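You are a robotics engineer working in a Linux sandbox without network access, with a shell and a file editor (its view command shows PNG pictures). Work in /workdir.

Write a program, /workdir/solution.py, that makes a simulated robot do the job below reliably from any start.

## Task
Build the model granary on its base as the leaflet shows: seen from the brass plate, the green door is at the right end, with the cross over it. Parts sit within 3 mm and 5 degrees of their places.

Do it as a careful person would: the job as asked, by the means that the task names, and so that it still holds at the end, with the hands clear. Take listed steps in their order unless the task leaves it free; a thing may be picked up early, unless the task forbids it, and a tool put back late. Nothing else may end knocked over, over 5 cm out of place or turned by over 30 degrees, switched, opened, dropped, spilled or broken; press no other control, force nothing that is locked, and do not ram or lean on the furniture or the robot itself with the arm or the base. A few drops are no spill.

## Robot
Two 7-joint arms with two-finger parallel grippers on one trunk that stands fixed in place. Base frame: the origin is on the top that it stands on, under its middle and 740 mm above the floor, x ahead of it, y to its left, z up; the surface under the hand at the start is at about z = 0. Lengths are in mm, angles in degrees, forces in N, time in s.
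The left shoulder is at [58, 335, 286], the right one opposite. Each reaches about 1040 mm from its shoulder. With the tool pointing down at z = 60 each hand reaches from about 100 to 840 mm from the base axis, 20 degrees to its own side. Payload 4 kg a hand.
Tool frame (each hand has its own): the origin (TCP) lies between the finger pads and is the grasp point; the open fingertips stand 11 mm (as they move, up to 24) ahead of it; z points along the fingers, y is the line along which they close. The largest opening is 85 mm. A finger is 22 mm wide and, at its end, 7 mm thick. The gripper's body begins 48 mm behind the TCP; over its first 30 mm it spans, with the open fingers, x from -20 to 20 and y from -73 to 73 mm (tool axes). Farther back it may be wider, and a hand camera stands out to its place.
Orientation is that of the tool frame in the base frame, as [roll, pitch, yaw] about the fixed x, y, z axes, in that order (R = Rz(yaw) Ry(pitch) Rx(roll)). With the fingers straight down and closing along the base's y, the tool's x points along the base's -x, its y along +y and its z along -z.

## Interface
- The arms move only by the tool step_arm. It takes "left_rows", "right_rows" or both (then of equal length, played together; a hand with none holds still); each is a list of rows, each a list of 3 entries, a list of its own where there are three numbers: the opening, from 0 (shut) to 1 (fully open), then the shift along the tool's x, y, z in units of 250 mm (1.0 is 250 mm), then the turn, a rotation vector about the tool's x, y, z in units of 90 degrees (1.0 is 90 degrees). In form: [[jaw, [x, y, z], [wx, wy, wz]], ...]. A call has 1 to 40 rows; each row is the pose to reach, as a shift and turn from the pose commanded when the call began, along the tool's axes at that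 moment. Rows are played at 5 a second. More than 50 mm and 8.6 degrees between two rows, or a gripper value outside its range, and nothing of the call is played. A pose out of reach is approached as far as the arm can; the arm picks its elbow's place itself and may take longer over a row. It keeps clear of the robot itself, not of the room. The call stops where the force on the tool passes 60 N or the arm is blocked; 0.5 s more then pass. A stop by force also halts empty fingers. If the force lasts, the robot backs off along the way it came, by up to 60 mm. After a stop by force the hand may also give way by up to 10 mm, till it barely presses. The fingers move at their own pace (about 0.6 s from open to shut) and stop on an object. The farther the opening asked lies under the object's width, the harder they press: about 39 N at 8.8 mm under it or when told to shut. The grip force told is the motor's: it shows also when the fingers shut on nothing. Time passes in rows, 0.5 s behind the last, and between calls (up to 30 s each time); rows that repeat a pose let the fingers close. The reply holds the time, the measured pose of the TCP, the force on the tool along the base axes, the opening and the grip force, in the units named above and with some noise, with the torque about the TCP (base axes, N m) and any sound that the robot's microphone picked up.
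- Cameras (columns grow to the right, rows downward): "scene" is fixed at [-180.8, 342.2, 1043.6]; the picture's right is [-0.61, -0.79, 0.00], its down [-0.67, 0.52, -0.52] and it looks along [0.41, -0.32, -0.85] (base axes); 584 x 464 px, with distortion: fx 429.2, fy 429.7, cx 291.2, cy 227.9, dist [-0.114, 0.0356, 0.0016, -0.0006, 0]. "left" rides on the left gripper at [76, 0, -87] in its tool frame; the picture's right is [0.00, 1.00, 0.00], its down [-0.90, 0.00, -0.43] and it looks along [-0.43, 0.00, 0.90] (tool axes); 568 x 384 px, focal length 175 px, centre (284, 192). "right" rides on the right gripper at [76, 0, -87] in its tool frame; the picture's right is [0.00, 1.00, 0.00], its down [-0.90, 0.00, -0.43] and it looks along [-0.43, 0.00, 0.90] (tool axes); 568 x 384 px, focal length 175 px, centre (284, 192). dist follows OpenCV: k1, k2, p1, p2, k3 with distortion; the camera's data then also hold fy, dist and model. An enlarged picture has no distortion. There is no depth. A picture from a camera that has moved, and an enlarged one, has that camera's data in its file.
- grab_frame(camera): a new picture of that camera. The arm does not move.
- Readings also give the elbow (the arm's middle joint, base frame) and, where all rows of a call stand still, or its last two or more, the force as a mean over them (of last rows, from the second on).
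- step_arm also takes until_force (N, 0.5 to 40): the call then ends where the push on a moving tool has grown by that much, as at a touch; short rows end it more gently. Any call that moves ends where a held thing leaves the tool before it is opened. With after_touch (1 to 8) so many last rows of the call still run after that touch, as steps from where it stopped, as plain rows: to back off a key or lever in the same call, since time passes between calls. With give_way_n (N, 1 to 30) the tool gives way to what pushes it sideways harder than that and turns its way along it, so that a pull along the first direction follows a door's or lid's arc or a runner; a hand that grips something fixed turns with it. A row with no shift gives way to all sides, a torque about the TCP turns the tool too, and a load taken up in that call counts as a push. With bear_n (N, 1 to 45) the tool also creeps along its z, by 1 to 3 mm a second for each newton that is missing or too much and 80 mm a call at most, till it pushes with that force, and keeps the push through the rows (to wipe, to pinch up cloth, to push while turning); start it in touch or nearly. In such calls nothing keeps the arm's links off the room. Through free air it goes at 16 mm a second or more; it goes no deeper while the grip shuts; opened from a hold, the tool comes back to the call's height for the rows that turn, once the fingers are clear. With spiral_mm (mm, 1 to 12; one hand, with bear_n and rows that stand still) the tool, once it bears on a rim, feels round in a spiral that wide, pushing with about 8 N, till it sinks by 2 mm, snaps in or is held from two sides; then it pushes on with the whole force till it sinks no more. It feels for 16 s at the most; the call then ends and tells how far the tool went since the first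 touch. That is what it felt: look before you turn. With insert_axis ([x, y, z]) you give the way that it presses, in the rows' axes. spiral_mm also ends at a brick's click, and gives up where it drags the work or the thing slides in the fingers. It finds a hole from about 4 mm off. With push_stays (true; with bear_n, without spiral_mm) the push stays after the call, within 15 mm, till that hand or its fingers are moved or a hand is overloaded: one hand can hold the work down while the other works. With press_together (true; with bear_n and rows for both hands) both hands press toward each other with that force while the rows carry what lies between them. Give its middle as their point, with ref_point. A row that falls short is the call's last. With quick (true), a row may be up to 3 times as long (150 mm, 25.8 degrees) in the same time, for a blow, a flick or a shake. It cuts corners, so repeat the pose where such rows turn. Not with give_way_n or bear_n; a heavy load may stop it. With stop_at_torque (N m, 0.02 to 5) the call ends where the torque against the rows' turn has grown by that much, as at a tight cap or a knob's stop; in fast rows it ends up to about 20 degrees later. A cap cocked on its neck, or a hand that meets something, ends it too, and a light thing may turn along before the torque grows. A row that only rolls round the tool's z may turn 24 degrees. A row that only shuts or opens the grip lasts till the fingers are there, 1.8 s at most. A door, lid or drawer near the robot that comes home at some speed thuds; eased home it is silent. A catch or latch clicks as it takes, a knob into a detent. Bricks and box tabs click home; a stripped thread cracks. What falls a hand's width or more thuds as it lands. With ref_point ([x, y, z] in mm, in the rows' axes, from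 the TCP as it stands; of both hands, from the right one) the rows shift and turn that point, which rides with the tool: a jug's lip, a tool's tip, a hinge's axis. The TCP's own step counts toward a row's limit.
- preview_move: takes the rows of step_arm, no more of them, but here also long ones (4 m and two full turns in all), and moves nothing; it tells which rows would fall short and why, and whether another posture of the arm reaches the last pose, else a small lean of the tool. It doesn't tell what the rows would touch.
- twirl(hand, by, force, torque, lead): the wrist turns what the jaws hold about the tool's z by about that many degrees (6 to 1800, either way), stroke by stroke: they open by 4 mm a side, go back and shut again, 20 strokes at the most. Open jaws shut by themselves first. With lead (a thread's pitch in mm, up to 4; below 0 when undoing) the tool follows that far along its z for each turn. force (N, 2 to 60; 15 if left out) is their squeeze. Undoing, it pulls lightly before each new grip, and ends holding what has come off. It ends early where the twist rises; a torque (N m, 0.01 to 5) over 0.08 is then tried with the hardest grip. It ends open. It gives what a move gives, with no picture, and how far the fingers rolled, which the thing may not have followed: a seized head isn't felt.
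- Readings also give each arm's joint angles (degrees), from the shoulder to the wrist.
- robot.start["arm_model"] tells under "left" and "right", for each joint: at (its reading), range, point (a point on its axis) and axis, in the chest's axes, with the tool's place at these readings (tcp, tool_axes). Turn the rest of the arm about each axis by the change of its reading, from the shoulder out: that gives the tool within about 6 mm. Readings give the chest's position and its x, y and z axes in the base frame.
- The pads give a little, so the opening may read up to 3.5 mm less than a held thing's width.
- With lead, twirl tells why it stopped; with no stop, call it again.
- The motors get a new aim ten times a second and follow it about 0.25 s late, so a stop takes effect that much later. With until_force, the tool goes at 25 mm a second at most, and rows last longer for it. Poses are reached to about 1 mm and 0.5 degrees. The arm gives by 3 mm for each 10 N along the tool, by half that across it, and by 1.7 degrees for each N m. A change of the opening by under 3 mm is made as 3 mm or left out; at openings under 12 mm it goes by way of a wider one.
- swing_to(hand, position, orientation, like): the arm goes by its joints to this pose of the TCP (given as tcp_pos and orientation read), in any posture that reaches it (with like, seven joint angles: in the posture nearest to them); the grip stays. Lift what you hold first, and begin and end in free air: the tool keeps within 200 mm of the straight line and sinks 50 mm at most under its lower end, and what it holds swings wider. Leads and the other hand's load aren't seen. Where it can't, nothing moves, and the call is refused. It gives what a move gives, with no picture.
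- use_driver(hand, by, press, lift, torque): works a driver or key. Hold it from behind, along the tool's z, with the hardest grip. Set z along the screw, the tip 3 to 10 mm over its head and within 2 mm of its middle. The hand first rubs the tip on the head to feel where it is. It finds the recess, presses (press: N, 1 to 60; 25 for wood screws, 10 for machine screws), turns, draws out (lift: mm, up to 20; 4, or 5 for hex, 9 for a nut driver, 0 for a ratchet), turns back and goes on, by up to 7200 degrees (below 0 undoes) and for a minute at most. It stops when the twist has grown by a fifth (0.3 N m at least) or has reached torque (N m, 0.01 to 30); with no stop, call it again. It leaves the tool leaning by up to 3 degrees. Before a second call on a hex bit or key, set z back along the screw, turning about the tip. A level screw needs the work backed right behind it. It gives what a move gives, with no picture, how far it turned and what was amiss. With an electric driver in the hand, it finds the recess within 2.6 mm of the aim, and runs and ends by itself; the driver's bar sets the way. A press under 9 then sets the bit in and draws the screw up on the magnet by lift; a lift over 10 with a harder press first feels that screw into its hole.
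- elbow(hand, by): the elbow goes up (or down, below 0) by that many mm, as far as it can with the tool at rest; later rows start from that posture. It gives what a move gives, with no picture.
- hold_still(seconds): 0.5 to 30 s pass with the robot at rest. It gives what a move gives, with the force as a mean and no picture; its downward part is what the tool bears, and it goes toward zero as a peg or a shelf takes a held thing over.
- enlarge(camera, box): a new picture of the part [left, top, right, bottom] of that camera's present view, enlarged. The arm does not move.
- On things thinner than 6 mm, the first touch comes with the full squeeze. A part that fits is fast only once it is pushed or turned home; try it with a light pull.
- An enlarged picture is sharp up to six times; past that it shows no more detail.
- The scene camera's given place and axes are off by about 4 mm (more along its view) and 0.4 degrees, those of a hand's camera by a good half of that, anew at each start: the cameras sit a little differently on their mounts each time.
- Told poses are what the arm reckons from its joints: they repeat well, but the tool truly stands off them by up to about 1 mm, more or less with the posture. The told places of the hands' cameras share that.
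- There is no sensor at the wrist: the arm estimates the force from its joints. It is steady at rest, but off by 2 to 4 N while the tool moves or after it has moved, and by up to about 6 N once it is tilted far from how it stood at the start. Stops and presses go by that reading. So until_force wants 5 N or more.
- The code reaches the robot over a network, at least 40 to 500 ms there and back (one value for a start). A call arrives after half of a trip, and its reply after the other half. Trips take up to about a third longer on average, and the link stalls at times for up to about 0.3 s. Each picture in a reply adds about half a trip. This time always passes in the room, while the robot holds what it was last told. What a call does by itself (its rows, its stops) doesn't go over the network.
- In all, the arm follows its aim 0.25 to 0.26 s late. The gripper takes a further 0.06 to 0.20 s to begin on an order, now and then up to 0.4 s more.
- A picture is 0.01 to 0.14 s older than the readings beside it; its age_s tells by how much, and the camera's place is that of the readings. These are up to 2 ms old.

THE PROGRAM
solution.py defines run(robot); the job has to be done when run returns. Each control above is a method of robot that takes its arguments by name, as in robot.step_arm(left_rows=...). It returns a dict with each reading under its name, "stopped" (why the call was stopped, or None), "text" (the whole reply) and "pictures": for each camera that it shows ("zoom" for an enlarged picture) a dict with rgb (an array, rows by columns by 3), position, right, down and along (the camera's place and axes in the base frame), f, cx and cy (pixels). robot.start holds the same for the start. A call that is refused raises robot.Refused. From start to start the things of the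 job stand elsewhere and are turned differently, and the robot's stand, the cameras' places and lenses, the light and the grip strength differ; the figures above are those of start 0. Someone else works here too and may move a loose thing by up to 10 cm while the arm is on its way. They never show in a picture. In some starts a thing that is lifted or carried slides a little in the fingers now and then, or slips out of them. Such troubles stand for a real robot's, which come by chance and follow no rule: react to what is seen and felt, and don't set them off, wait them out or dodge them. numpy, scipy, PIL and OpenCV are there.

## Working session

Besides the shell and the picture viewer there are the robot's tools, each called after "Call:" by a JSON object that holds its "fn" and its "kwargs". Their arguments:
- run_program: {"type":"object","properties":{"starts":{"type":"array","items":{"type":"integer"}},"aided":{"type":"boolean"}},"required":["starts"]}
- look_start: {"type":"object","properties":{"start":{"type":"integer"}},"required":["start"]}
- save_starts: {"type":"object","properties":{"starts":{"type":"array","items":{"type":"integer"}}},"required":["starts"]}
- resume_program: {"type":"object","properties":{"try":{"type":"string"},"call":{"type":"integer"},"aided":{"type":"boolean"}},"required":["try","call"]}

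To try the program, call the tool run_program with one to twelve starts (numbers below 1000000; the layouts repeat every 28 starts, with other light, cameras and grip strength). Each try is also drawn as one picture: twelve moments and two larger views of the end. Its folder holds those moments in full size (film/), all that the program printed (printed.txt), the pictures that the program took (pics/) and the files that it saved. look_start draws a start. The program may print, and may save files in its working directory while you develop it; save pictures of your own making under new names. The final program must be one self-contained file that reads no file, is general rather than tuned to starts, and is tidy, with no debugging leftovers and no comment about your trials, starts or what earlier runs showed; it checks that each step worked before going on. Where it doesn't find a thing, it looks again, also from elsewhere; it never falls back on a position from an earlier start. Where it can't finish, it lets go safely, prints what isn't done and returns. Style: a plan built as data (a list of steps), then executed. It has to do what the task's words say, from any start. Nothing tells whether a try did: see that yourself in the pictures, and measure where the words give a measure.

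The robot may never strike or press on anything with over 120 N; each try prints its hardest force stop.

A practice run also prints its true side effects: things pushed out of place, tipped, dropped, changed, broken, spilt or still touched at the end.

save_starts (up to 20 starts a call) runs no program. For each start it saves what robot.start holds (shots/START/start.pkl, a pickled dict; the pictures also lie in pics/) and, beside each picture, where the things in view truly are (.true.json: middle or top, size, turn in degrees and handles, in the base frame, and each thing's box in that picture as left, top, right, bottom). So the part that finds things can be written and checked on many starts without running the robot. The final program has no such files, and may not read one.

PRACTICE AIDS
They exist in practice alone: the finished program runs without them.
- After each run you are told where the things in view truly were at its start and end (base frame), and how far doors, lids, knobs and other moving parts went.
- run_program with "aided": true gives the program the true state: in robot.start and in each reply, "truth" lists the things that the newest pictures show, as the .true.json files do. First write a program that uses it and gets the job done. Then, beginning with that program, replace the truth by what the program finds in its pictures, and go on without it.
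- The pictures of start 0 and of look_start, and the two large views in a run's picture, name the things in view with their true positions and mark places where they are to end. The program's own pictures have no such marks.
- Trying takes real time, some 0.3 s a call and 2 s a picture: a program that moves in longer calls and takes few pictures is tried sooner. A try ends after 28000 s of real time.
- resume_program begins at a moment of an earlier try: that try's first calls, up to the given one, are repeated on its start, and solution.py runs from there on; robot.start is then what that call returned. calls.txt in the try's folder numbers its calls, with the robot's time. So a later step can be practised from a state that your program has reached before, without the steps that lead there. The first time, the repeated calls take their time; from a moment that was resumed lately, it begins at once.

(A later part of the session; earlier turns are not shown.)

```bash
cd /workdir; cat src/h_cell.py
```

```text
# ---------------------------------------------------------------- the table with both arms over it

LARGE = (BASE, ROOF, FLOOR, WALL_RACK, LEAFLET, TRAY, GABLE_RACK)
SMALL = (PILLAR,) * 6 + (CAPSTONE,) * 6 + (CROSS, PINNACLE)
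SURVEY_HEIGHT = 335.0

Obstacles = namedtuple("Obstacles", "bodies cloud tall")


def explore(start, end, free):
    """Chains of polar poses from one to another, found by growing trees of free moves from both until they meet."""
    dice, scale = np.random.default_rng(0), np.array([1.0, 7.0, 1.0, 5.0, 5.0, 1.5])
    low = np.minimum(np.minimum(start, end) - [30, 25, 0, 15, 15, 30], [220, 180, 400, 0, 0, 0])
    high = np.maximum(np.maximum(start, end) + [30, 25, 60, 15, 15, 30], [450, -180, 380, 0, 0, 0])

    def grow(tree, goal):
        chain = tree[np.linalg.norm(([one[-1] for one in tree] - goal) * scale, axis=1).argmin()]
        for via in np.linspace(chain[-1], goal, 2 + int(np.linalg.norm((goal - chain[-1]) * scale) / 45.0))[1:]:
            if not free(chain[-1], via):
                break
            chain = chain + [via]
            tree.append(chain)
        return chain

    trees = [[start]], [[end]]
    for k in range(400):
        one = grow(trees[k % 2], dice.uniform(low, high))
        other = grow(trees[1 - k % 2], one[-1])
        if np.allclose(one[-1], other[-1]):
            chain, vias = (one + other[::-1])[::(-1) ** k], [start]
            while len(chain) > 1:
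                chain = chain[next((far for far in range(len(chain) - 1, 1, -1) if free(chain[0], chain[far])), 1):]
                vias.append(chain[0])
            yield vias
            trees = [[start]], [[end]]


class Cell:
    """Knows where things are, and moves the arms between them."""

    def __init__(self, robot):
        self.arms = [Arm(robot, name) for name in ("left", "right")]
        self.things = []
        self.corners = table_outline([View(picture) for picture in robot.start["pictures"].values()])
        self.top = Body(Shape([np.array([[x, y, z] for x, y in self.corners for z in (-1.0, 0.0)])]), np.eye(4))
        middles = (self.corners + np.roll(self.corners, 1, 0)) / 2
        self.outward = unit(middles - self.corners.mean(0))
        self.rims = (middles * self.outward).sum(1)
        half_widths = np.linalg.norm(middles - self.corners.mean(0), axis=1)
        self.long_sides = half_widths < half_widths.mean()
        self.set_bounds(self.long_sides & (self.rims > 200.0))

    def set_bounds(self, walls):
        """Keep the arms inside those of the table's edges where a wall may stand, and near its ends."""
        self.bounds = self.rims + np.where(walls, -25.0, np.where(self.long_sides, 400.0, 55.0))
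        self.rests = {}
        for arm in self.arms:
            poses = [arm.cartesian([290.0, arm.side * azimuth, 350.0, 0.0, 0.0, 0.0]) for azimuth in range(70, -31, -10)]
            self.rests[arm] = next((pose for pose in poses if self.within_bounds(carry(pose, gripper(OPENING)[1].corners), 15.0)), poses[-1])

    def within_bounds(self, points, margin=0.0):
        return (points[..., :2] @ self.outward.T + margin < self.bounds).all()

    def on_table(self, points, margin=0.0):
        return (points[..., :2] @ self.outward.T + margin < self.rims).all(-1)

    def other(self, arm):
        return self.arms[1 - self.arms.index(arm)]

    def bodies(self, *without):
        return [Body(MAST, np.eye(4))] + [thing.body for thing in self.things if thing not in without and not thing.lost]

    def obstacles(self, arm, *without, now=False, added=()):
        """What an arm must keep off, the other one being at rest or where it is now."""
        other = self.other(arm)
        rest = self.rests[other]
        idle = [other.links(rest, other.postures([rest])[1][0]), Body(gripper(OPENING)[1], rest), Body(CAMERA_CASE, rest)]
        bodies = [*self.bodies(arm.load, *without), *added, *(other.bodies() if now or other.waits else idle), Body(arm.column, np.eye(4))]
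        cloud = np.vstack([carry(pose, shape.skin(5.0 if shape.radius < 160 else 14.0)) for shape, pose in bodies])
        return Obstacles(bodies, cloud[cloud[:, 2] > 1.0], [body for body in bodies[:-1] if body.shape.radius > 160])

    def room(self, arm, pose, hand, obstacles, enough):
        """How near the hand comes to the obstacles, up to enough; below zero if the arm cannot be there."""
        (strain,), (elbow,) = arm.postures([pose])
        forearm = np.linspace(elbow, carry(pose, -WRIST * UP), 5)
        hand = hand + [Body(CAMERA_CASE, pose)]
        corners = np.vstack([carry(body.pose, body.shape.corners) for body in hand])
        if not (np.isfinite(strain) and self.within_bounds(corners) and self.within_bounds(forearm, 40.0)):
            return -1.0
        if clearance(forearm, obstacles.tall, 70.0) < 70.0 or min(lowest(hand[1]), lowest(hand[-1])) < 6.0:
            return -1.0
        low, high = corners.min(0) - enough, corners.max(0) + enough
        cloud = obstacles.cloud[obstacles.cloud[:, 2] > low[2]]
        least = clearance(cloud[((cloud > low) & (cloud < high)).all(1)], hand, enough)
        return clearance(corners, obstacles.bodies, least) if 0.0 < least < min(enough, 8.0) else least

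    def detours(self, arm, start, end):
        """Polar poses to pass on the way: up, in towards the shoulder, round it, out and down; the plainest first."""
        far, top = max(start[0], end[0]), max(start[2], end[2])
        ways = itertools.product((0.0, 35.0, 70.0, 120.0, 180.0, 260.0), [far] + [radius for radius in (520.0, 400.0, 290.0) if radius < far])
        for lift, radius in sorted(ways, key=lambda way: way[0] + 1.2 * (far - way[1])):
            high = [arm.raised(polar, top + lift) for polar in (start, end)]
            yield [start, high[0], *(np.array([min(polar[0], radius), *polar[1:]]) for polar in high), high[1], end]

    def routes(self, arm, goal):
        """Free ways to a pose, as lists of poses; plain ones that keep well clear of everything come first."""
        start, end = arm.polar_now(), arm.polar(goal)
        obstacles = self.obstacles(arm, now=True)

        @functools.cache
        def room(*polar):
            pose = arm.cartesian(polar)
            hand = arm.hand(pose, arm.width)
            return min(*map(lowest, hand), self.room(arm, pose, hand, obstacles, 22.0))

        def free(a, b):
            poses = arm.arc(a, b, 1.0 if margin > 20.0 else 2.0)
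            for polar in (arm.polar(pose).round(3) for pose in poses[len(poses) // 2::-1] + poses[len(poses) // 2:]):
                needs = [room(*one) - 3.0 + 0.06 * max(apart(arm.cartesian(one), arm.cartesian(polar))[0] - 60.0, 0.0) for one in (start, end)]
                if room(*polar) < min(margin, *needs):
                    return False
            return True

        for margin, plain in ((22.0, True), (12.0, True), (16.0, False), (9.0, False)):
            for vias in self.detours(arm, start, end) if plain else explore(start, end, free):
                if all(itertools.starmap(free, itertools.pairwise(vias))):
                    legs = itertools.starmap(arm.arc, itertools.pairwise(vias))
                    yield [pose for leg in legs for pose in leg + leg[-1:]][:-1]

    def pass_along(self, arm, path):
        """Follow a path stretch by stretch, keeping the elbow from straying; tells whether it got to the end."""
        obstacles = self.obstacles(arm, now=True)
        for start in range(0, len(path), 12):
            if arm.follow(path[start:start + 12]):
                return False
            if abs(arm.joints[2]) > 35.0 and self.room(arm, arm.aim, arm.hand(arm.aim, arm.width), obstacles, 30.0) >= 30.0:
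                arm.untwist()
        return True

    def follow_route(self, arm, goal, onward):
        """Take the first route that the robot can follow, also on to the onward poses; tells whether it got there."""
        for path in itertools.islice(self.routes(arm, goal), 8):
            if not path or arm.can_follow(path[::-max(2, len(path) // 18)][::-1] + onward):
                if self.pass_along(arm, path):
                    return True
                arm.move(shift(z=30.0) @ arm.aim)
                break
        return False

    def give_way(self, arm):
        """Take the other arm out of this one's way, unless it is holding something out to it."""
        if not self.other(arm).waits:
            self.park(self.other(arm))

    def travel(self, arm, goal, *onward):
        self.give_way(arm)
        if not self.follow_route(arm, goal, list(onward)):
            if next(self.routes(arm, goal), None) is not None:
                self.park(arm)
            if not self.follow_route(arm, goal, list(onward)):
                arm.shunned.append(goal)
                raise Trouble(f"the {arm.name} arm finds no way to {goal[:3, 3].round()}")

    def at_rest(self, arm):
        return max(apart(arm.aim, self.rests[arm])) < 5.0

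    def park(self, arm):
        if not (self.at_rest(arm) or any(self.follow_route(arm, self.rests[arm], []) for _ in range(2))):
            raise Trouble(f"the {arm.name} arm finds no way back")

    def stations(self, points, count):
        """Arms and poses, clear above everything, from which the points are all seen from several sides."""
        choices = []
        for arm in self.arms:
            obstacles = self.obstacles(arm)
            rings = ((270.0, 12.0), (300.0, -5.0), (430.0, 0.0), (580.0, 0.0), (760.0, -25.0))
            for (radius, lean), azimuth, spin in itertools.product(rings, range(-75, 106, 20), (0.0, -80.0, 80.0)):
                pose = arm.cartesian([radius, arm.side * azimuth, SURVEY_HEIGHT, 0.0, lean, spin])
                if pose[1, 3] * arm.side > -60.0 and pose[0, 3] > 0.0:
                    view = arm.view_from(pose)
                    pixels, steepness = view.project(points), -unit(points - view.eye)[:, 2]
                    seen = view.shows(pixels, 25) & (pixels[:, 1] < 205)
                    if seen.any() and self.room(arm, pose, view.screens, obstacles, 30.0) >= 30.0:
                        seen &= ~hidden(view.eye, points, obstacles.tall + [Body(arm.column, np.eye(4))])
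                        choices.append((arm, pose, seen * np.clip((steepness - 0.5) / 0.25, 0, 1), view.eye))
        sights, eyes = (np.array([choice[k] for choice in choices]) for k in (2, 3))
        chosen, covered, fresh = [], np.zeros(len(points)), np.ones(len(choices))
        for _ in range(min(count, len(choices))):
            best = np.argmax(fresh * (sights @ 0.5 ** covered))
            chosen.append(choices[best][:2])
            covered += sights[best]
            fresh *= np.clip(np.linalg.norm(eyes - eyes[best], axis=1) / 160.0, 0, 1)
        return chosen

    def look_round(self, points, count):
        """Wide pictures of the points from several stations, as lists by arm."""
        views = {arm: [] for arm in self.arms}
        stations = self.stations(points, count)
        while stations:
            def effort(k):
                arm, pose = stations[k]
                change = (arm.polar(pose) - arm.polar_now()) * [1.0, 8.0, 1.0, 5.0, 5.0, 5.0]
                return np.linalg.norm(change) + 5000.0 * self.at_rest(arm)

            arm, pose = stations.pop(min(range(len(stations)), key=effort))
            try:
                self.travel(arm, pose)
            except Trouble:
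                continue
            for half, shown in zip(([0, 20, 284, 212], [284, 20, 568, 212]), (np.less, np.greater)):
                if shown(arm.view_from(pose).project(points)[:, 0], 284).any():
                    views[arm].append(self.screened(arm, arm.enlarge(half)))
        return views

    def spots(self, spacing):
        """Points all over that part of the table which the arms reach."""
        points = Grid(self.corners.min(0), self.corners.max(0), spacing).points.reshape(-1, 2)
        points = np.column_stack([points, np.zeros(len(points))])
        nearest = np.min([np.linalg.norm(points[:, :2] - arm.shoulder[:2], axis=1) for arm in self.arms], axis=0)
        return points[self.on_table(points, 20.0) & (nearest < 1040.0) & (nearest > 60.0) & (points[:, 0] > -40.0)]

    def screened(self, arm, view):
        """One arm's view, knowing where both arms may be in its way."""
        view.screens += arm.bodies()[:1] + self.other(arm).bodies()
        return view

    def first_survey(self):
        """Look over the whole table with both hands; returns each arm's views."""
        for arm in self.arms:
            start = arm.polar_now()
            high = arm.raised(start, max(start[2], SURVEY_HEIGHT))
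            arm.follow(arm.arc(start, high) + arm.arc(high, high * [1, 1, 1, 0, 0, 0]))
            arm.untwist()
        return self.look_round(self.spots(40.0), 15)

    def forget_all(self):
        """Begin with the whole kit, none of it found yet."""
        self.things = [Thing(kind, np.eye(4)) for kind in LARGE + SMALL]
        for carrier in list(self.things):
            for kind, place in carrier.kind.cargo:
                self.things.append(Thing(kind, place))
                self.things[-1].carrier = carrier
            self.mark(carrier, lost=True)

    def riders(self, thing):
        return [rider for rider in self.things if rider.carrier is thing]

    def mark(self, thing, lost):
        for one in [thing] + self.riders(thing):
            one.lost = lost

    def identify(self, views, kinds, least):
        """Note where the views show lost things of the given kinds."""
        wanted = [thing for thing in self.things if thing.lost and thing.carrier is None and thing.kind in kinds]
        known = self.bodies() + [Body(arm.column, np.eye(4)) for arm in self.arms]
        for found in recognise([thing.kind for thing in wanted], views, known, self.top, least) if wanted else ():
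            thing = next(thing for thing in wanted if thing.lost and thing.kind is found.kind)
            halves = [found.pose, found.pose @ turn(z=180.0)]
            self.relocate(thing, min(halves, key=lambda pose: apart(pose, thing.pose)[1]))
            self.mark(thing, lost=False)

    def of_kind(self, kind):
        return [thing for thing in self.things if thing.kind is kind and not thing.lost]

    def identify_all(self, views, small=True):
        for kind in LARGE:
            self.identify(views, [kind], 0.12)
        for least in (0.5, 0.42, 0.34, 0.26, 0.15) * small:
            self.identify(views, SMALL, least)

    def take_stock(self, by_arm):
        """Calibrate the hand cameras on the large things, then find everything."""
        views = sum(by_arm.values(), [])
        for arm, own in by_arm.items():
            arm.tint = table_tint(own)
            for view in own:
                view.tint = arm.tint
        for small in (False, True):
            self.forget_all()
            self.identify_all(views, small)
            for arm, own in by_arm.items():
                arm.mount = calibrate(own, [thing.body for thing in self.things if thing.kind is not LEAFLET and not thing.lost])
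                for view in own:
                    view.remount(arm.mount)

    def with_panel(self, panel, choices, views):
        """Which of the choices, each a thing and a pose for it, has the panel; looks again if the views do not tell."""
        for _ in range(3):
            votes = []
            for thing, pose in choices:
                contrast, pixels = panel_contrast(panel, pose, views, self.bodies(thing))
                votes.append(np.clip(contrast - 0.18, -0.2, 0.2) * min(pixels, 200.0))
            if np.ptp(votes) > 8.0:
                return choices[np.argmax(votes)]
            ahead = np.vstack([carry(pose, panel.outer + 40.0 * panel.normal) for _, pose in choices])
            views = views + sum(self.look_round(ahead, 5).values(), [])
        raise Trouble(f"the {panel.name} is not to be seen")

    def orient(self, views):
        """Tell the base's front by its plate, the door gable by its door, and the wall's side by the leaflet."""
        for leaflet in self.of_kind(LEAFLET):
            nearness = np.where(self.long_sides, self.rims - self.outward @ leaflet.pose[:2, 3], np.inf)
            self.set_bounds(nearness == nearness.min())
        if not (self.of_kind(BASE) and self.of_kind(GABLE_RACK)):
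            raise Trouble("the base or the gables are not to be found")
        base, pose = self.with_panel(BRASS_PLATE, [(base, base.pose @ turn(z=yaw)) for base in self.of_kind(BASE) for yaw in (0, 180)], views)
        base.pose, base.place = pose, np.eye(4)
        gable, _ = self.with_panel(GREEN_DOOR, [(gable, gable.pose) for gable in self.of_kind(PLAIN_GABLE)], views)
        gable.kind, gable.shape = DOOR_GABLE, DOOR_GABLE.shape

    def relocate(self, thing, pose):
        """Note a thing's new pose; whatever it carries goes with it."""
        for rider in self.riders(thing):
            rider.pose = pose @ inverse(thing.pose) @ rider.pose
        thing.pose = pose

    def review(self, views):
        """Count as lost whatever the views should show plainly and do not."""
        loads = [arm.load for arm in self.arms]
        for thing in self.things:
            if not (thing.lost or thing in loads or thing.kind is LEAFLET):
                found = fit(thing.body, views, self.bodies(thing, *loads), None, freedom((2, 2, 1, 0, 0, 1)))
                if found.count > 25 and found.support < 0.25:
                    thing.carrier = None
                    self.mark(thing, lost=True)

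    def search(self, thing):
        """Look for a lost thing, first round where it was and then farther off."""
        self.mark(thing, lost=True)
        spots = self.spots(30.0)
        for radius, count in ((110.0, 4), (250.0, 6), (2000.0, 15)):
            near = np.linalg.norm(spots[:, :2] - thing.pose[:2, 3], axis=1) < radius + thing.shape.radius
            views = sum(self.look_round(spots[near], count).values(), [])
            self.review(views)
            self.identify_all(views)
            if not thing.lost:
                return
        raise Trouble(f"the {thing.kind.name} is nowhere to be seen")
```

```bash
cd /workdir; cat src/i_plan.py src/j_steps.py
```

```text
# ---------------------------------------------------------------- choosing arm and grasp

# A pose for a thing, and how far it must rise to be free there.
Site = namedtuple("Site", "pose rise")

# One arm's grasp of a thing at a site: the tool's pose, and the direction in which the hand comes and goes.
Hold = namedtuple("Hold", "cost arm grasp site tool exit", defaults=[None] * 3)

# A carry in one grasp.  It ends at a site, or in the air with the other hand's hold.
Leg = namedtuple("Leg", "cost pick put taker", defaults=[None])

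IN_HAND = None
HOVER = 22.0
HARDEST = 60.0
SLIDE_SHIFT, SLIDE_TURN = 38.0, 24.0


def engagement(body, tool, width, exit_):
    """How far the fingers must go in a direction to be clear of a body."""
    return (carry(body.pose, body.shape.corners) @ exit_).max() - (carry(tool, gripper(width)[0].corners) @ exit_).min()


def closing_hand(tool, width):
    """The room that a hand takes up while it closes on something."""
    return [Body(shape, tool) for shape in (*gripper(width + GAP), gripper(width)[0])]


def hands_clear(tools, widths):
    """Whether two hands keep clear of each other."""
    hands = [closing_hand(tool, width) + [Body(CAMERA_CASE, tool)] for tool, width in zip(tools, widths)]
    return all(clearance(carry(pose, shape.skin(12.0 if shape.radius > 100 else 4.0)), other, 9.0) >= 9.0
               for one, other in (hands, hands[::-1]) for shape, pose in one)


@functools.cache
def air_poses():
    """Poses of all sorts in the room between the arms."""
    dice = np.random.default_rng(0)
    poses = np.tile(np.eye(4), (1500, 1, 1))
    poses[:, :3, :3] = Rotation.from_quat(dice.normal(size=(1500, 4))).as_matrix()
    poses[:, :3, 3] = dice.uniform((280, -130, 150), (620, 130, 340), (1500, 3))
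    return poses


class Planner:
    """Finds the easiest way to bring one thing to a site, among the other things but those gone and with some bodies added."""

    def __init__(self, cell, thing, gone=(), added=()):
        self.cell, self.thing, self.kind = cell, thing, thing.kind
        self.obstacles = {arm: cell.obstacles(arm, thing, *cell.riders(thing), *gone, added=added) for arm in cell.arms}
        self.bodies = cell.bodies(thing, *cell.riders(thing), *gone) + list(added)
        self.known = {}

    def start(self):
        """The site where the thing is now."""
        if any(arm.load is self.thing for arm in self.cell.arms):
            return IN_HAND
        skin = carry(self.thing.pose, self.kind.shape.skin(3.0))
        rise = next((rise for rise in range(0, 80, 2) if clearance(skin + rise * UP, self.bodies, 0.0) > -1.5), 80)
        return Site(self.thing.pose, rise + 2.0 * (rise > 0))

    def elbow_room(self, points):
        """How far the points are, seen from above, from anything that stands on the table."""
        cloud = np.vstack([obstacles.cloud for obstacles in self.obstacles.values()])
        return cKDTree(cloud[cloud[:, 2] < 130.0, :2]).query(points[:, :2])[0]

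    def strains(self, arm, grasps, site):
        """Tool poses for each grasp and each alike turn of the thing at a site, and how awkward they are."""
        tools = site.pose @ self.kind.symmetries @ np.array([grasp.tool for grasp in grasps])[:, None]
        tips = np.array([(own[:, 2, :3] @ gripper(grasp.width)[0].corners.T).min(1) for own, grasp in zip(tools, grasps)])
        clear = (tips + tools[..., 2, 3] > 0.9) & (tools[..., 2, 2] < 0.3)
        flat = tools[clear]
        strains = np.full(clear.shape, np.inf)
        strains[clear] = arm.strain(flat, shift(z=site.rise + HOVER) @ flat) + (np.arccos(np.clip(-flat[:, 2, 2], -1, 1)) / 0.74) ** 2
        return tools, strains

    def tightness(self, arm, tool, width, way):
        """How closely the hand passes other things along a way to a pose: 0 is clear, infinite is blocked."""
        key = (arm, tool.round(2).tobytes(), width, way.round(1).tobytes())
            least = 7.0
            for share in (0.0, 0.2, 0.6, 1.0):
                pose = shift(*share * way) @ tool
                if least >= 1.5:
                    least = self.cell.room(arm, pose, closing_hand(pose, width), self.obstacles[arm], least)
            self.known[key] = ((7.0 - least) / 2.5) ** 2 if least >= 1.5 else np.inf

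    def hold(self, arm, grasp, site, tools, strains, limit=HARDEST):
        """The best hold that one grasp leaves at a site; the hand comes from above, or else along its fingers."""
        best = None
        for k in np.argsort(strains):
            exits = [(UP, 0.0), (-tools[k, :3, 2], 3.0)] if site.rise == 0.0 and -0.98 < tools[k, 2, 2] < -0.3 else [(UP, 0.0)]
            for exit_, extra in exits:
                if strains[k] + extra < limit:
                    length = max(site.rise, engagement(Body(self.kind.shape, site.pose), tools[k], grasp.width, exit_)) + HOVER
                    cost = strains[k] + extra + self.tightness(arm, tools[k], grasp.width, length * exit_)
                    if cost < limit:
                        best, limit = Hold(cost, arm, grasp, site, tools[k], exit_), cost
        return best

    def holds(self, site):
        """Holds of the thing at a site, or in free air if that has no pose: the easiest first, and no two much alike."""
        if site is IN_HAND:
            return [Hold(0.0, arm, arm.grasp._replace(tool=inverse(arm.held))) for arm in self.cell.arms if arm.load]
        grasps, found = self.kind.grasps, []
        costs = np.array([grasp.cost for grasp in grasps])
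        traits = np.array([grasp.tool[:3] * [2.0, 0.0, 2.0, 0.07] for grasp in grasps])
        for arm in self.cell.arms:
            tools, strains = (None, np.zeros((len(grasps), 1))) if site.pose is None else self.strains(arm, grasps, site)
            bounds = costs + strains.min(1)
            while bounds.min() < HARDEST:
                k = bounds.argmin()
                hold = Hold(0.0, arm, grasps[k]) if tools is None else self.hold(arm, grasps[k], site, tools[k], strains[k])
                bounds[k] = np.inf
                if hold:
                    found.append(hold._replace(cost=hold.cost + costs[k]))
                    bounds[np.linalg.norm(traits - traits[k], axis=(1, 2)) < 0.9] = np.inf
        return sorted(found, key=lambda hold: hold.cost)

    def leg(self, start, end, limit=HARDEST):
        """The easiest carry from one site to another in a single grasp, if there is one under the limit."""
        if start is IN_HAND:
            pick, = self.holds(IN_HAND)
            (tools,), (strains,) = self.strains(pick.arm, [pick.grasp], end)
            put = self.hold(pick.arm, pick.grasp, end, tools, strains, limit)
            return put and Leg(put.cost, pick, put)
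        grasps, options, best = self.kind.grasps, [], None
        for arm in self.cell.arms:
            (picks, pick_strains), (puts, put_strains) = (self.strains(arm, grasps, site) for site in (start, end))
            for k, grasp in enumerate(grasps):
                bound = grasp.cost + pick_strains[k].min() + put_strains[k].min()
                options.append((bound, arm, grasp, (picks[k], pick_strains[k]), (puts[k], put_strains[k])))
        for bound, arm, grasp, picking, putting in sorted(options, key=lambda option: option[0]):
            if bound >= limit:
                break
            pick = self.hold(arm, grasp, start, *picking, limit - grasp.cost - putting[1].min())
            put = pick and self.hold(arm, grasp, end, *putting, limit - grasp.cost - pick.cost)
            if put:
                limit = grasp.cost + pick.cost + put.cost
                best = Leg(limit, pick, put)
        return best

    def effort(self, site):
        """How hard it is to take hold of the thing at a site."""
        leg = self.leg(site, site)
        return leg.cost / 2 if leg else np.inf

    def free_sites(self, near, rest):
        """Places on open table where the thing can rest in a given way, the nearest to a point first."""
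        points = self.cell.spots(25.0)
        points = points[np.argsort(np.linalg.norm(points - near, axis=1))]
        corners = carry(rest, self.kind.shape.corners)
        middle = (corners.min(0) + corners.max(0)) / 2 * [1, 1, 0]
        span = np.abs(corners - middle)[:, :2].max() + 35.0
        points = points[self.cell.on_table(points, span) & (self.elbow_room(points) > span)]
        yaws = np.arange(0.0, 360.0 / len(self.kind.symmetries), 30.0) if abs(rest[2, 2]) > 0.99 else np.arange(0.0, 360.0, 45.0)
        while len(points):
            yield from (Site(shift(*points[0]) @ turn(z=yaw) @ shift(*-middle) @ rest, 0.0) for yaw in yaws)
            points = points[np.linalg.norm(points - points[0], axis=1) > 70.0]

    def aside(self):
        """An easy carry to the open table, where the thing stands upright if it can."""
        if not self.holds(self.start):
            return None
        for limit, rest in itertools.product((2.5, 10.0, HARDEST), self.kind.rests):
            for site in itertools.islice(self.free_sites(self.thing.pose[:3, 3], rest), 80):
                leg = self.leg(self.start, site, limit)
                if leg:
                    return leg
        return None

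    def by_table(self, end, limit):
        """The first leg of the easiest way under the limit that sets the thing down and goes on in a new grasp."""
        near, best = (self.thing.pose[:3, 3] + end.pose[:3, 3]) / 2, None
        for rest in self.kind.rests[:1 if self.thing.pose[2, 2] > 0.9 else 2]:
            for site in itertools.islice(self.free_sites(near, rest), 60):
                onward = limit > 0.0 and self.leg(end, site, limit)
                first = onward and self.leg(self.start, site, limit - onward.cost)
                if first:
                    best, limit = first, first.cost + onward.cost - 0.5
        return best

    def meeting(self, giver, taker):
        """The leg that brings the thing in one hold to where the other hand can take it in another, if there is one."""
        holds, poses = (giver, taker), air_poses() @ shift(*-self.kind.shape.centre)
        for symmetry in self.kind.symmetries if giver.arm is not taker.arm else ():
            tools = giver.grasp.tool, symmetry @ taker.grasp.tool
            if not hands_clear(tools, [hold.grasp.width for hold in holds]):
                continue
            costs = np.maximum(90.0 - self.elbow_room(air_poses()[:, :3, 3]), 0.0) / 40.0 + air_poses()[:, 2, 3] / 200.0
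            for hold, tool in zip(holds, tools):
                inward = -hold.arm.side * (poses @ tool @ shift(z=-WRIST))[:, 1, 3]
                costs += hold.arm.strain(poses @ tool, poses @ tool @ shift(z=-80.0)) + (np.maximum(inward + 120.0, 0.0) / 70.0) ** 2
            for k in np.argsort(costs)[:min(30, (costs < 15.0).sum())]:
                put, take = (hold._replace(site=Site(poses[k], 0.0), tool=poses[k] @ tool, exit=-(poses[k] @ tool)[:3, 2])
                             for hold, tool in zip(holds, tools))
                if all(self.in_the_open(hold, Body(self.kind.shape, poses[k])) for hold in (put, take)):
                    return Leg(costs[k], giver, put, take)
        return None

    def in_the_open(self, hold, body):
        return all(self.cell.room(hold.arm, pose, closing_hand(pose, hold.grasp.width) + [body], self.obstacles[hold.arm], 35.0) >= 35.0
                   for pose in (hold.tool, shift(*80.0 * hold.exit - 30.0 * UP) @ hold.tool))

    def by_hand(self, end):
        """The first leg of a way on which the thing passes from hand to hand, once or else twice."""
        firsts, lasts = self.holds(self.start)[:16], self.holds(end)[:24]
        for first, last in sorted(itertools.product(firsts, lasts), key=lambda pair: pair[0].cost + pair[1].cost):
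            leg = self.meeting(first, last)
            if leg:
                return leg
        for middle in self.holds(Site(None, 0.0)) if lasts else ():
            leg = next(filter(None, (self.meeting(first, middle) for first in firsts)), None)
            if leg and any(self.meeting(middle, last) for last in lasts):
                return leg
        return None

    def way(self, end):
        """The first leg of the easiest way to a site: straight there, or by a change of grasp."""
        straight = self.leg(self.start, end)
        if not (straight or self.holds(self.start)):
            return None
        limit = straight.cost - self.kind.regrasp if straight else HARDEST
        return self.by_table(end, limit) or straight or self.by_hand(end)

    def slide(self, pose):
        """The easiest way to slide the thing over the table to a pose, if nothing is in its way."""
        start, end, skin, best = Site(self.thing.pose, 0.0), Site(pose, 0.0), self.kind.loaded_skin(5.0), None
        gaps = [clearance(carry(one, skin), self.bodies, 8.0) for one in [start.pose] + between(start.pose, pose, 10.0)]
        if min(gaps) < gaps[0] - 1.0 or not self.cell.on_table(carry(pose, skin)).all():
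            return None
        for arm in self.cell.arms:
            (picks, pick_strains), (puts, put_strains) = (self.strains(arm, self.kind.grasps, site) for site in (start, end))
            for k, side in np.argwhere(np.isfinite(pick_strains + put_strains)):
                grasp = self.kind.grasps[k]
                limit = (best.cost if best else HARDEST) - grasp.cost
                pick = self.hold(arm, grasp, start, picks[k, [side]], pick_strains[k, [side]], limit)
                put = pick and self.hold(arm, grasp, end, puts[k, [side]], put_strains[k, [side]], limit - pick.cost)
                if put:
                    best = Leg(grasp.cost + pick.cost + put.cost, pick, put)
        return best

    def shunt(self, ahead):
        """A short slide of a rack, well within what leaves it in its place, that makes its parts easiest to take with some bodies added."""
        rack, riders = self.thing, self.cell.riders(self.thing)
        planner = Planner(self.cell, riders[0], [rack, *riders], ahead)
        costs = np.array([grasp.cost for grasp in planner.kind.grasps])

        def sites(pose):
            return [Site(pose @ inverse(rack.pose) @ rider.pose, 12.0) for rider in riders]

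        def promise(pose):
            return sum(min((costs + planner.strains(arm, planner.kind.grasps, site)[1].min(1)).min() for arm in self.cell.arms) for site in sites(pose))

        moves = itertools.product((0.5, 1.0), range(0, 360, 30), (-1.0, -0.5, 0.0, 0.5, 1.0))
        poses = [nudge(rack.pose, np.array([*carry(turn(z=heading), [far * SLIDE_SHIFT, 0, 0]), 0, 0, spin * SLIDE_TURN])) for far, heading, spin in moves]
        best, least = None, sum(map(planner.effort, sites(rack.pose))) - 8.0
        for hope, pose in sorted(((promise(pose), pose) for pose in poses if least > 0.0), key=lambda pair: pair[0]):
            leg = hope < least and self.slide(pose)
            effort = sum(map(planner.effort, sites(pose))) + leg.cost / 10 if leg else np.inf
            if effort < least:
                best, least = leg, effort - 0.3
        return best


# ---------------------------------------------------------------- the plan

# Find everything on the table.
Survey = namedtuple("Survey", "name")

# Bring nearer whatever would be hard to get at when its turn comes.
MakeRoom = namedtuple("MakeRoom", "name")

# Bring a part of some kind to its place in the base's frame.  It slides down into that over the last `rise`
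# millimetres, guided by the parts of the steps that are named under `on`.
Put = namedtuple("Put", "name kind place rise on")

# Shift the first of a group of built parts, and the others with it, unless it is `within` so much of its place.
Centre = namedtuple("Centre", "name group within")

PLAN = [
    Survey("looking over the table"),
    MakeRoom("making room"),
    *(Put(f"pillar {k}", PILLAR, shift(x, y, 12.0), 10.0, ["base"]) for k, (x, y) in enumerate(SOCKETS, 1)),
    *(Put(f"capstone {k}", CAPSTONE, shift(x, y, 68.0), 21.0, [f"pillar {k}"]) for k, (x, y) in enumerate(SOCKETS, 1)),
    Put("floor", FLOOR, shift(z=79.0), 10.0, ["base"]),
    Put("door gable", DOOR_GABLE, shift(ENDS[0], 0, 91.0), 10.0, ["floor"]),
    Put("plain gable", PLAIN_GABLE, shift(ENDS[1], 0, 91.0) @ turn(z=180), 10.0, ["floor"]),
    Put("front wall", WALL, shift(0, -37.8, 91.0), 73.5, ["door gable", "plain gable"]),
    Put("back wall", WALL, shift(0, 37.8, 91.0), 73.5, ["door gable", "plain gable"]),
    Centre("centring the floor", ["floor", "door gable", "plain gable", "front wall", "back wall"], 1.4),
    Put("roof", ROOF, shift(z=150.0), 36.0, ["door gable", "plain gable"]),
    Put("cross", CROSS, shift(ENDS[0], 0, 197.0), 10.0, ["roof"]),
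    Put("pinnacle", PINNACLE, shift(ENDS[1], 0, 197.0), 10.0, ["roof"]),
    Centre("centring the roof", ["roof", "cross", "pinnacle"], 1.9),
]
PUTS = [step for step in PLAN if isinstance(step, Put)]
```

```bash
cd /workdir; cat src/k_build.py
```

```text
# ---------------------------------------------------------------- handling parts

PLAIN_SIGHT = 0.4
TOUCH = 7.0


def surroundings(body, margin):
    """The corners of a box round a body."""
    corners = body.shape.corners
    return carry(body.pose, box(*zip(corners.min(0) - margin, corners.max(0) + margin)))


def nearest_alike(kind, pose, other):
    """Of the turns of a pose that look alike, the one nearest to another pose."""
    return min(pose @ kind.symmetries, key=lambda alike: apart(alike, other)[1])


def slid(start, end):
    """The pose reached by sliding on a level top from one pose toward another."""
    return nudge(start, offset(start, end) * [1, 1, 0, 0, 0, 1])


class Hands:
    """Measures, takes, passes and sets down parts, each time by sight and then by feel."""

    def __init__(self, cell):
        self.cell = cell

    def measure(self, thing, views, wide, fine, *guesses):
        """Correct a thing's pose from the views, beginning where it was and at any other guesses."""
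        arms = self.cell.arms
        others = self.cell.bodies(thing, *(arm.load for arm in arms)) + [body for arm in arms if arm.waits for body in arm.bodies()]
        fits = [fit(Body(thing.shape, pose), views, others, freedom(wide), freedom(fine)) for pose in (thing.pose, *guesses)]
        found = max(fits, key=lambda one: one.support)
        if found.support < PLAIN_SIGHT or found.count < 12:
            raise Lost(thing)
        self.cell.relocate(thing, found.pose)

    def measure_load(self, arm):
        """Correct how the held part sits in the fingers: it may well have slid down, but it seldom turns."""
        part, body = arm.load, Body(arm.load.shape, arm.pose @ arm.held)
        slide = np.r_[unit(UP - arm.pose[2, 1] * arm.pose[:3, 1]), 0.0, 0.0, 0.0]
        view = arm.photograph(np.vstack([surroundings(body, 6.0) - drop * slide[:3] for drop in (0.0, 8.0)]))
        view.screens = view.screens[:2]
        sliding = (np.column_stack([7 * slide, freedom((2.5, 0.7, 1, 0, 0, 0), arm.pose)]),
                   np.column_stack([2 * slide, freedom((0.5, 0.5, 0.3, 0.5, 0.15, 0.5), arm.pose)]))
        turning = freedom((2, 0.5, 2, 1, 3, 1), arm.pose)
        found = fit(body, [view], [], *sliding)
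        for drop, wide, fine, lead in ((10, *sliding, 0.06), (20, *sliding, 0.1), (0, freedom((3, 1, 3, 2, 6, 2), arm.pose), turning, 0.2),
                                       (4, freedom((9, 1.5, 9, 3, 20, 3), arm.pose), turning, 0.2)):
            other = fit(Body(body.shape, nudge(body.pose, -drop * slide)), [view], [], wide, fine)
            if other.support > found.support + (lead if found.support >= PLAIN_SIGHT else lead / 2):
                found = other
        if found.support < PLAIN_SIGHT:
            part.unwanted = True
            raise Trouble(f"the {part.kind.name} does not sit in the fingers as it should")
        arm.held, part.pose = inverse(arm.pose) @ found.pose, found.pose
        return view

    def tell_tenon(self, arm, view):
        """The pinnacle looks the same from four sides but for its tenon: see which way that stands out against the table."""
        part = arm.load
        masks = [view.silhouette([Body(part.shape, part.pose @ turn(z=yaw))]) for yaw in (0.0, 90.0)]
        votes = [(50.0 - paints(view)[..., 0])[ndimage.binary_erosion(one & ~other)].sum() for one, other in (masks, masks[::-1])]
        if votes[1] > votes[0]:
            arm.held = arm.held @ turn(z=90.0)
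            part.pose = arm.pose @ arm.held

    def vantage(self, arm, hover, things, region):
        """A pose beside the hover from which the camera sees most of the things' edges within a region."""
        obstacles, best = self.cell.obstacles(arm), (0.0, hover)
        low, high = region.min(0), region.max(0)
        distances = (50.0, 130.0) if (high - low).max() > 200.0 else (50.0,)
        for distance, heading, lift in itertools.product(distances, range(0, 360, 45), (15.0, 50.0)):
            pose = shift(*carry(turn(z=heading), [distance, 0.0, lift])) @ hover
            view, seen = arm.view_from(pose), 0.0
            for thing in things:
                points, stretch = edge_points(thing.body, view, self.cell.bodies(thing, arm.load), 5.0)
                inside = ((points > low) & (points < high)).all(1)
                seen += (np.linalg.norm(stretch, axis=1) / np.linalg.norm(points - view.eye, axis=1))[inside].sum()
            seen /= 1.0 + arm.postures([pose])[0][0]
            if seen > best[0] and self.cell.room(arm, pose, view.screens, obstacles, 14.0) >= 14.0:
                best = seen, pose
        return best[1]

    def approach(self, arm, tool, way, things, region):
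        """Go to the start of a way to a pose by a second point of view; returns the pictures of a region from both."""
        hover, views = shift(*way) @ tool, []
        self.cell.give_way(arm)
        if self.cell.follow_route(arm, self.vantage(arm, hover, things, region), [hover, tool]):
            views.append(arm.photograph(region))
        self.cell.travel(arm, hover, tool)
        return views + [arm.photograph(region)]

    def two_views(self, arm, things, region):
        """Pictures of a region from where the hand is, and from beside there."""
        views = [arm.photograph(region)]
        if self.cell.follow_route(arm, self.vantage(arm, arm.aim, things, region), []):
            views.append(arm.photograph(region))
        return views

    def descend(self, arm, tool, step):
        """Go straight to a pose by feel; returns how far short of it a touch ended the move."""
        return apart(arm.pose, tool)[0] if arm.move(tool, step, until_force=TOUCH) else 0.0

    def take_hold(self, thing, hold):
        """Measure a thing and shut the fingers on it."""
        arm = hold.arm
        depth = engagement(thing.body, hold.tool, hold.grasp.width, hold.exit)
        arm.set_jaw(hold.grasp.width + GAP)
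        views = self.approach(arm, hold.tool, (max(depth, 0.0) + HOVER) * hold.exit, [thing], surroundings(thing.body, 18.0))
        if plumb(thing.pose):
            self.measure(thing, views, (5, 5, 2, 0, 0, 15 if thing.kind.small else 3), (3, 3, 1.5, 0, 0, 5))
        else:
            self.measure(thing, views, (5, 5, 3, *[10 if thing.kind.small else 4] * 3), (3, 3, 1.5, 5, 5, 5))
        thing.pose = nearest_alike(thing.kind, thing.pose, hold.site.pose)
        self.shut_on(thing, hold)

    def shut_on(self, thing, hold):
        """Bring the open fingers round a thing by feel, shut them, and see by the opening that they have it."""
        arm, width, tool = hold.arm, hold.grasp.width, thing.pose @ inverse(hold.site.pose) @ hold.tool
        depth = engagement(thing.body, tool, width, hold.exit)
        hover = shift(*(depth + HOVER) * hold.exit) @ tool
        arm.home_in(shift(*(depth + 6.0) * hold.exit) @ tool, 15.0)
        if self.descend(arm, tool, 5.0) > 2.0:
            arm.move(hover, 15.0)
            arm.shunned.append(tool)
            raise Lost(thing, "is not clear for the fingers")
        missed = offset(np.eye(4), inverse(tool) @ arm.pose)[:3] * [1, 0, 1]
        arm.set_jaw(width - 10.0)
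        if abs(arm.width - width) > 4.0:
            arm.set_jaw(max(width, arm.width) + GAP)
            arm.move(hover, 15.0)
            raise Lost(thing)
        arm.load, arm.grasp = thing, hold.grasp
        arm.held = inverse(tool @ shift(*missed)) @ thing.pose

    def release(self, arm, thing, exit_=UP):
        """Let go, and draw the fingers clear."""
        arm.load = None
        arm.set_jaw(arm.grasp.width + GAP)
        arm.move(shift(*(engagement(thing.body, arm.aim, arm.width, exit_) + HOVER) * exit_) @ arm.aim, 12.0)

    def pick(self, part, hold):
        arm = hold.arm
        self.take_hold(part, hold)
        part.carrier = None
        arm.move(shift(z=max(hold.site.rise, 8.0)) @ arm.aim, 4.0)
        arm.move(shift(*(HOVER if hold.exit is UP else 2 * HOVER) * hold.exit) @ arm.aim, 12.0)
        view = self.measure_load(arm)
        if part.kind is PINNACLE:
            self.tell_tenon(arm, view)

    def hand_over(self, part, giver, taker):
        """Hold the part out, and let go once the other hand has it."""
        self.cell.travel(giver.arm, giver.tool)
        part.pose, giver.arm.waits = giver.site.pose, True
        try:
            self.take_hold(part, taker)
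            self.release(giver.arm, part, giver.exit)
        finally:
            giver.arm.waits = False
        self.measure_load(taker.arm)

    def set_down(self, part, hold):
        """Lower the held part on to the table."""
        arm = hold.arm
        self.cell.travel(arm, shift(*HOVER * (hold.exit + 0.3 * UP)) @ hold.tool, hold.tool)
        with contextlib.suppress(Trouble):
            self.measure_load(arm)
        target = nearest_alike(part.kind, hold.site.pose, part.pose)
        if not self.descend(arm, shift(z=6.0) @ target @ inverse(arm.held), 4.0):
            self.descend(arm, shift(z=-1.0) @ target @ inverse(arm.held), 1.2)
        self.release(arm, part, hold.exit)
        part.pose, part.unwanted = target, False

    def goes_in(self, arm, target, height, step):
        """Lower the held part by feel to a height over its place; tells whether it got there, or nearly."""
        part = arm.load
        if self.descend(arm, shift(z=height) @ target @ inverse(arm.held), step) or height > 0.0:
            with contextlib.suppress(Trouble):
                self.measure_load(arm)
        error = offset(shift(z=height) @ target, part.pose)
        return error[2] < 6.0 and np.linalg.norm(error[3:5]) < 3.5

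    def insert(self, arm, site):
        """Lower the held part into its place and let go; after two refusals, a small one may feel round for its hole."""
        part = arm.load
        self.measure_load(arm)
        target = nearest_alike(part.kind, site.pose, part.pose)
        arm.home_in(shift(z=site.rise + 3.0) @ target @ inverse(arm.held))
        entered = self.goes_in(arm, target, max(site.rise - 14.0, -0.3), 1.2)
        if not entered and part.refusals >= 2 and part.kind.small:
            arm.follow([arm.aim] * 2, bear_n=8.0, spiral_mm=2.5, insert_axis=(-UP @ arm.aim[:3, :3]).tolist())
            entered = self.goes_in(arm, slid(target, part.pose), -0.3, 1.2)
        elif entered and site.rise > 14.0:
            entered = self.goes_in(arm, target, -0.3, 2.5)
        if not entered:
            arm.move(shift(z=site.rise + HOVER + target[2, 3] - part.pose[2, 3]) @ arm.aim, 8.0)
            part.refusals += 1
            part.unwanted |= part.refusals % 4 == 0
            if part.kind is PINNACLE and part.refusals % 2 == 0:
                arm.held = arm.held @ turn(z=90.0)
            raise Trouble(f"the {part.kind.name} does not go in")
        part.unwanted = False
        self.release(arm, part)

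    def slide(self, rack, leg):
        """Slide a rack a little way over the table."""
        arm = leg.pick.arm
        self.take_hold(rack, leg.pick)
        arm.load, rack.shifted = None, True
        move = offset(arm.aim, shift(z=0.5) @ slid(rack.pose, leg.put.site.pose) @ inverse(arm.held))
        arm.follow([nudge(arm.aim, move * share) for share in np.linspace(0.0, 1.0, 20)], until_force=20.0)
        self.cell.relocate(rack, slid(rack.pose, arm.pose @ arm.held))
        self.release(arm, rack, leg.put.exit)
        self.measure(rack, self.two_views(arm, [rack], surroundings(rack.body, 20.0)), (12, 12, 0, 0, 0, 8), (3, 3, 0, 0, 0, 3))

    def put_aside(self, part, added=()):
        """Set the held part on the open table, clear also of some added bodies."""
        leg = Planner(self.cell, part, added=added).aside()
        if leg is None:
            raise Trouble(f"there is no place for the {part.kind.name}")
        self.set_down(part, leg.put)

    def withdraw(self):
        """Put down whatever a hand still holds, and take both hands clear."""
        for arm in sorted(self.cell.arms, key=lambda arm: arm.load is None):
            with contextlib.suppress(Trouble):
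                if arm.load:
                    self.put_aside(arm.load)
            with contextlib.suppress(Trouble):
                if arm.load:
                    self.descend(arm, shift(z=-lowest(arm.load.body)) @ arm.aim, 4.0)
                    self.release(arm, arm.load)
            with contextlib.suppress(Trouble):
                self.cell.park(arm)
```

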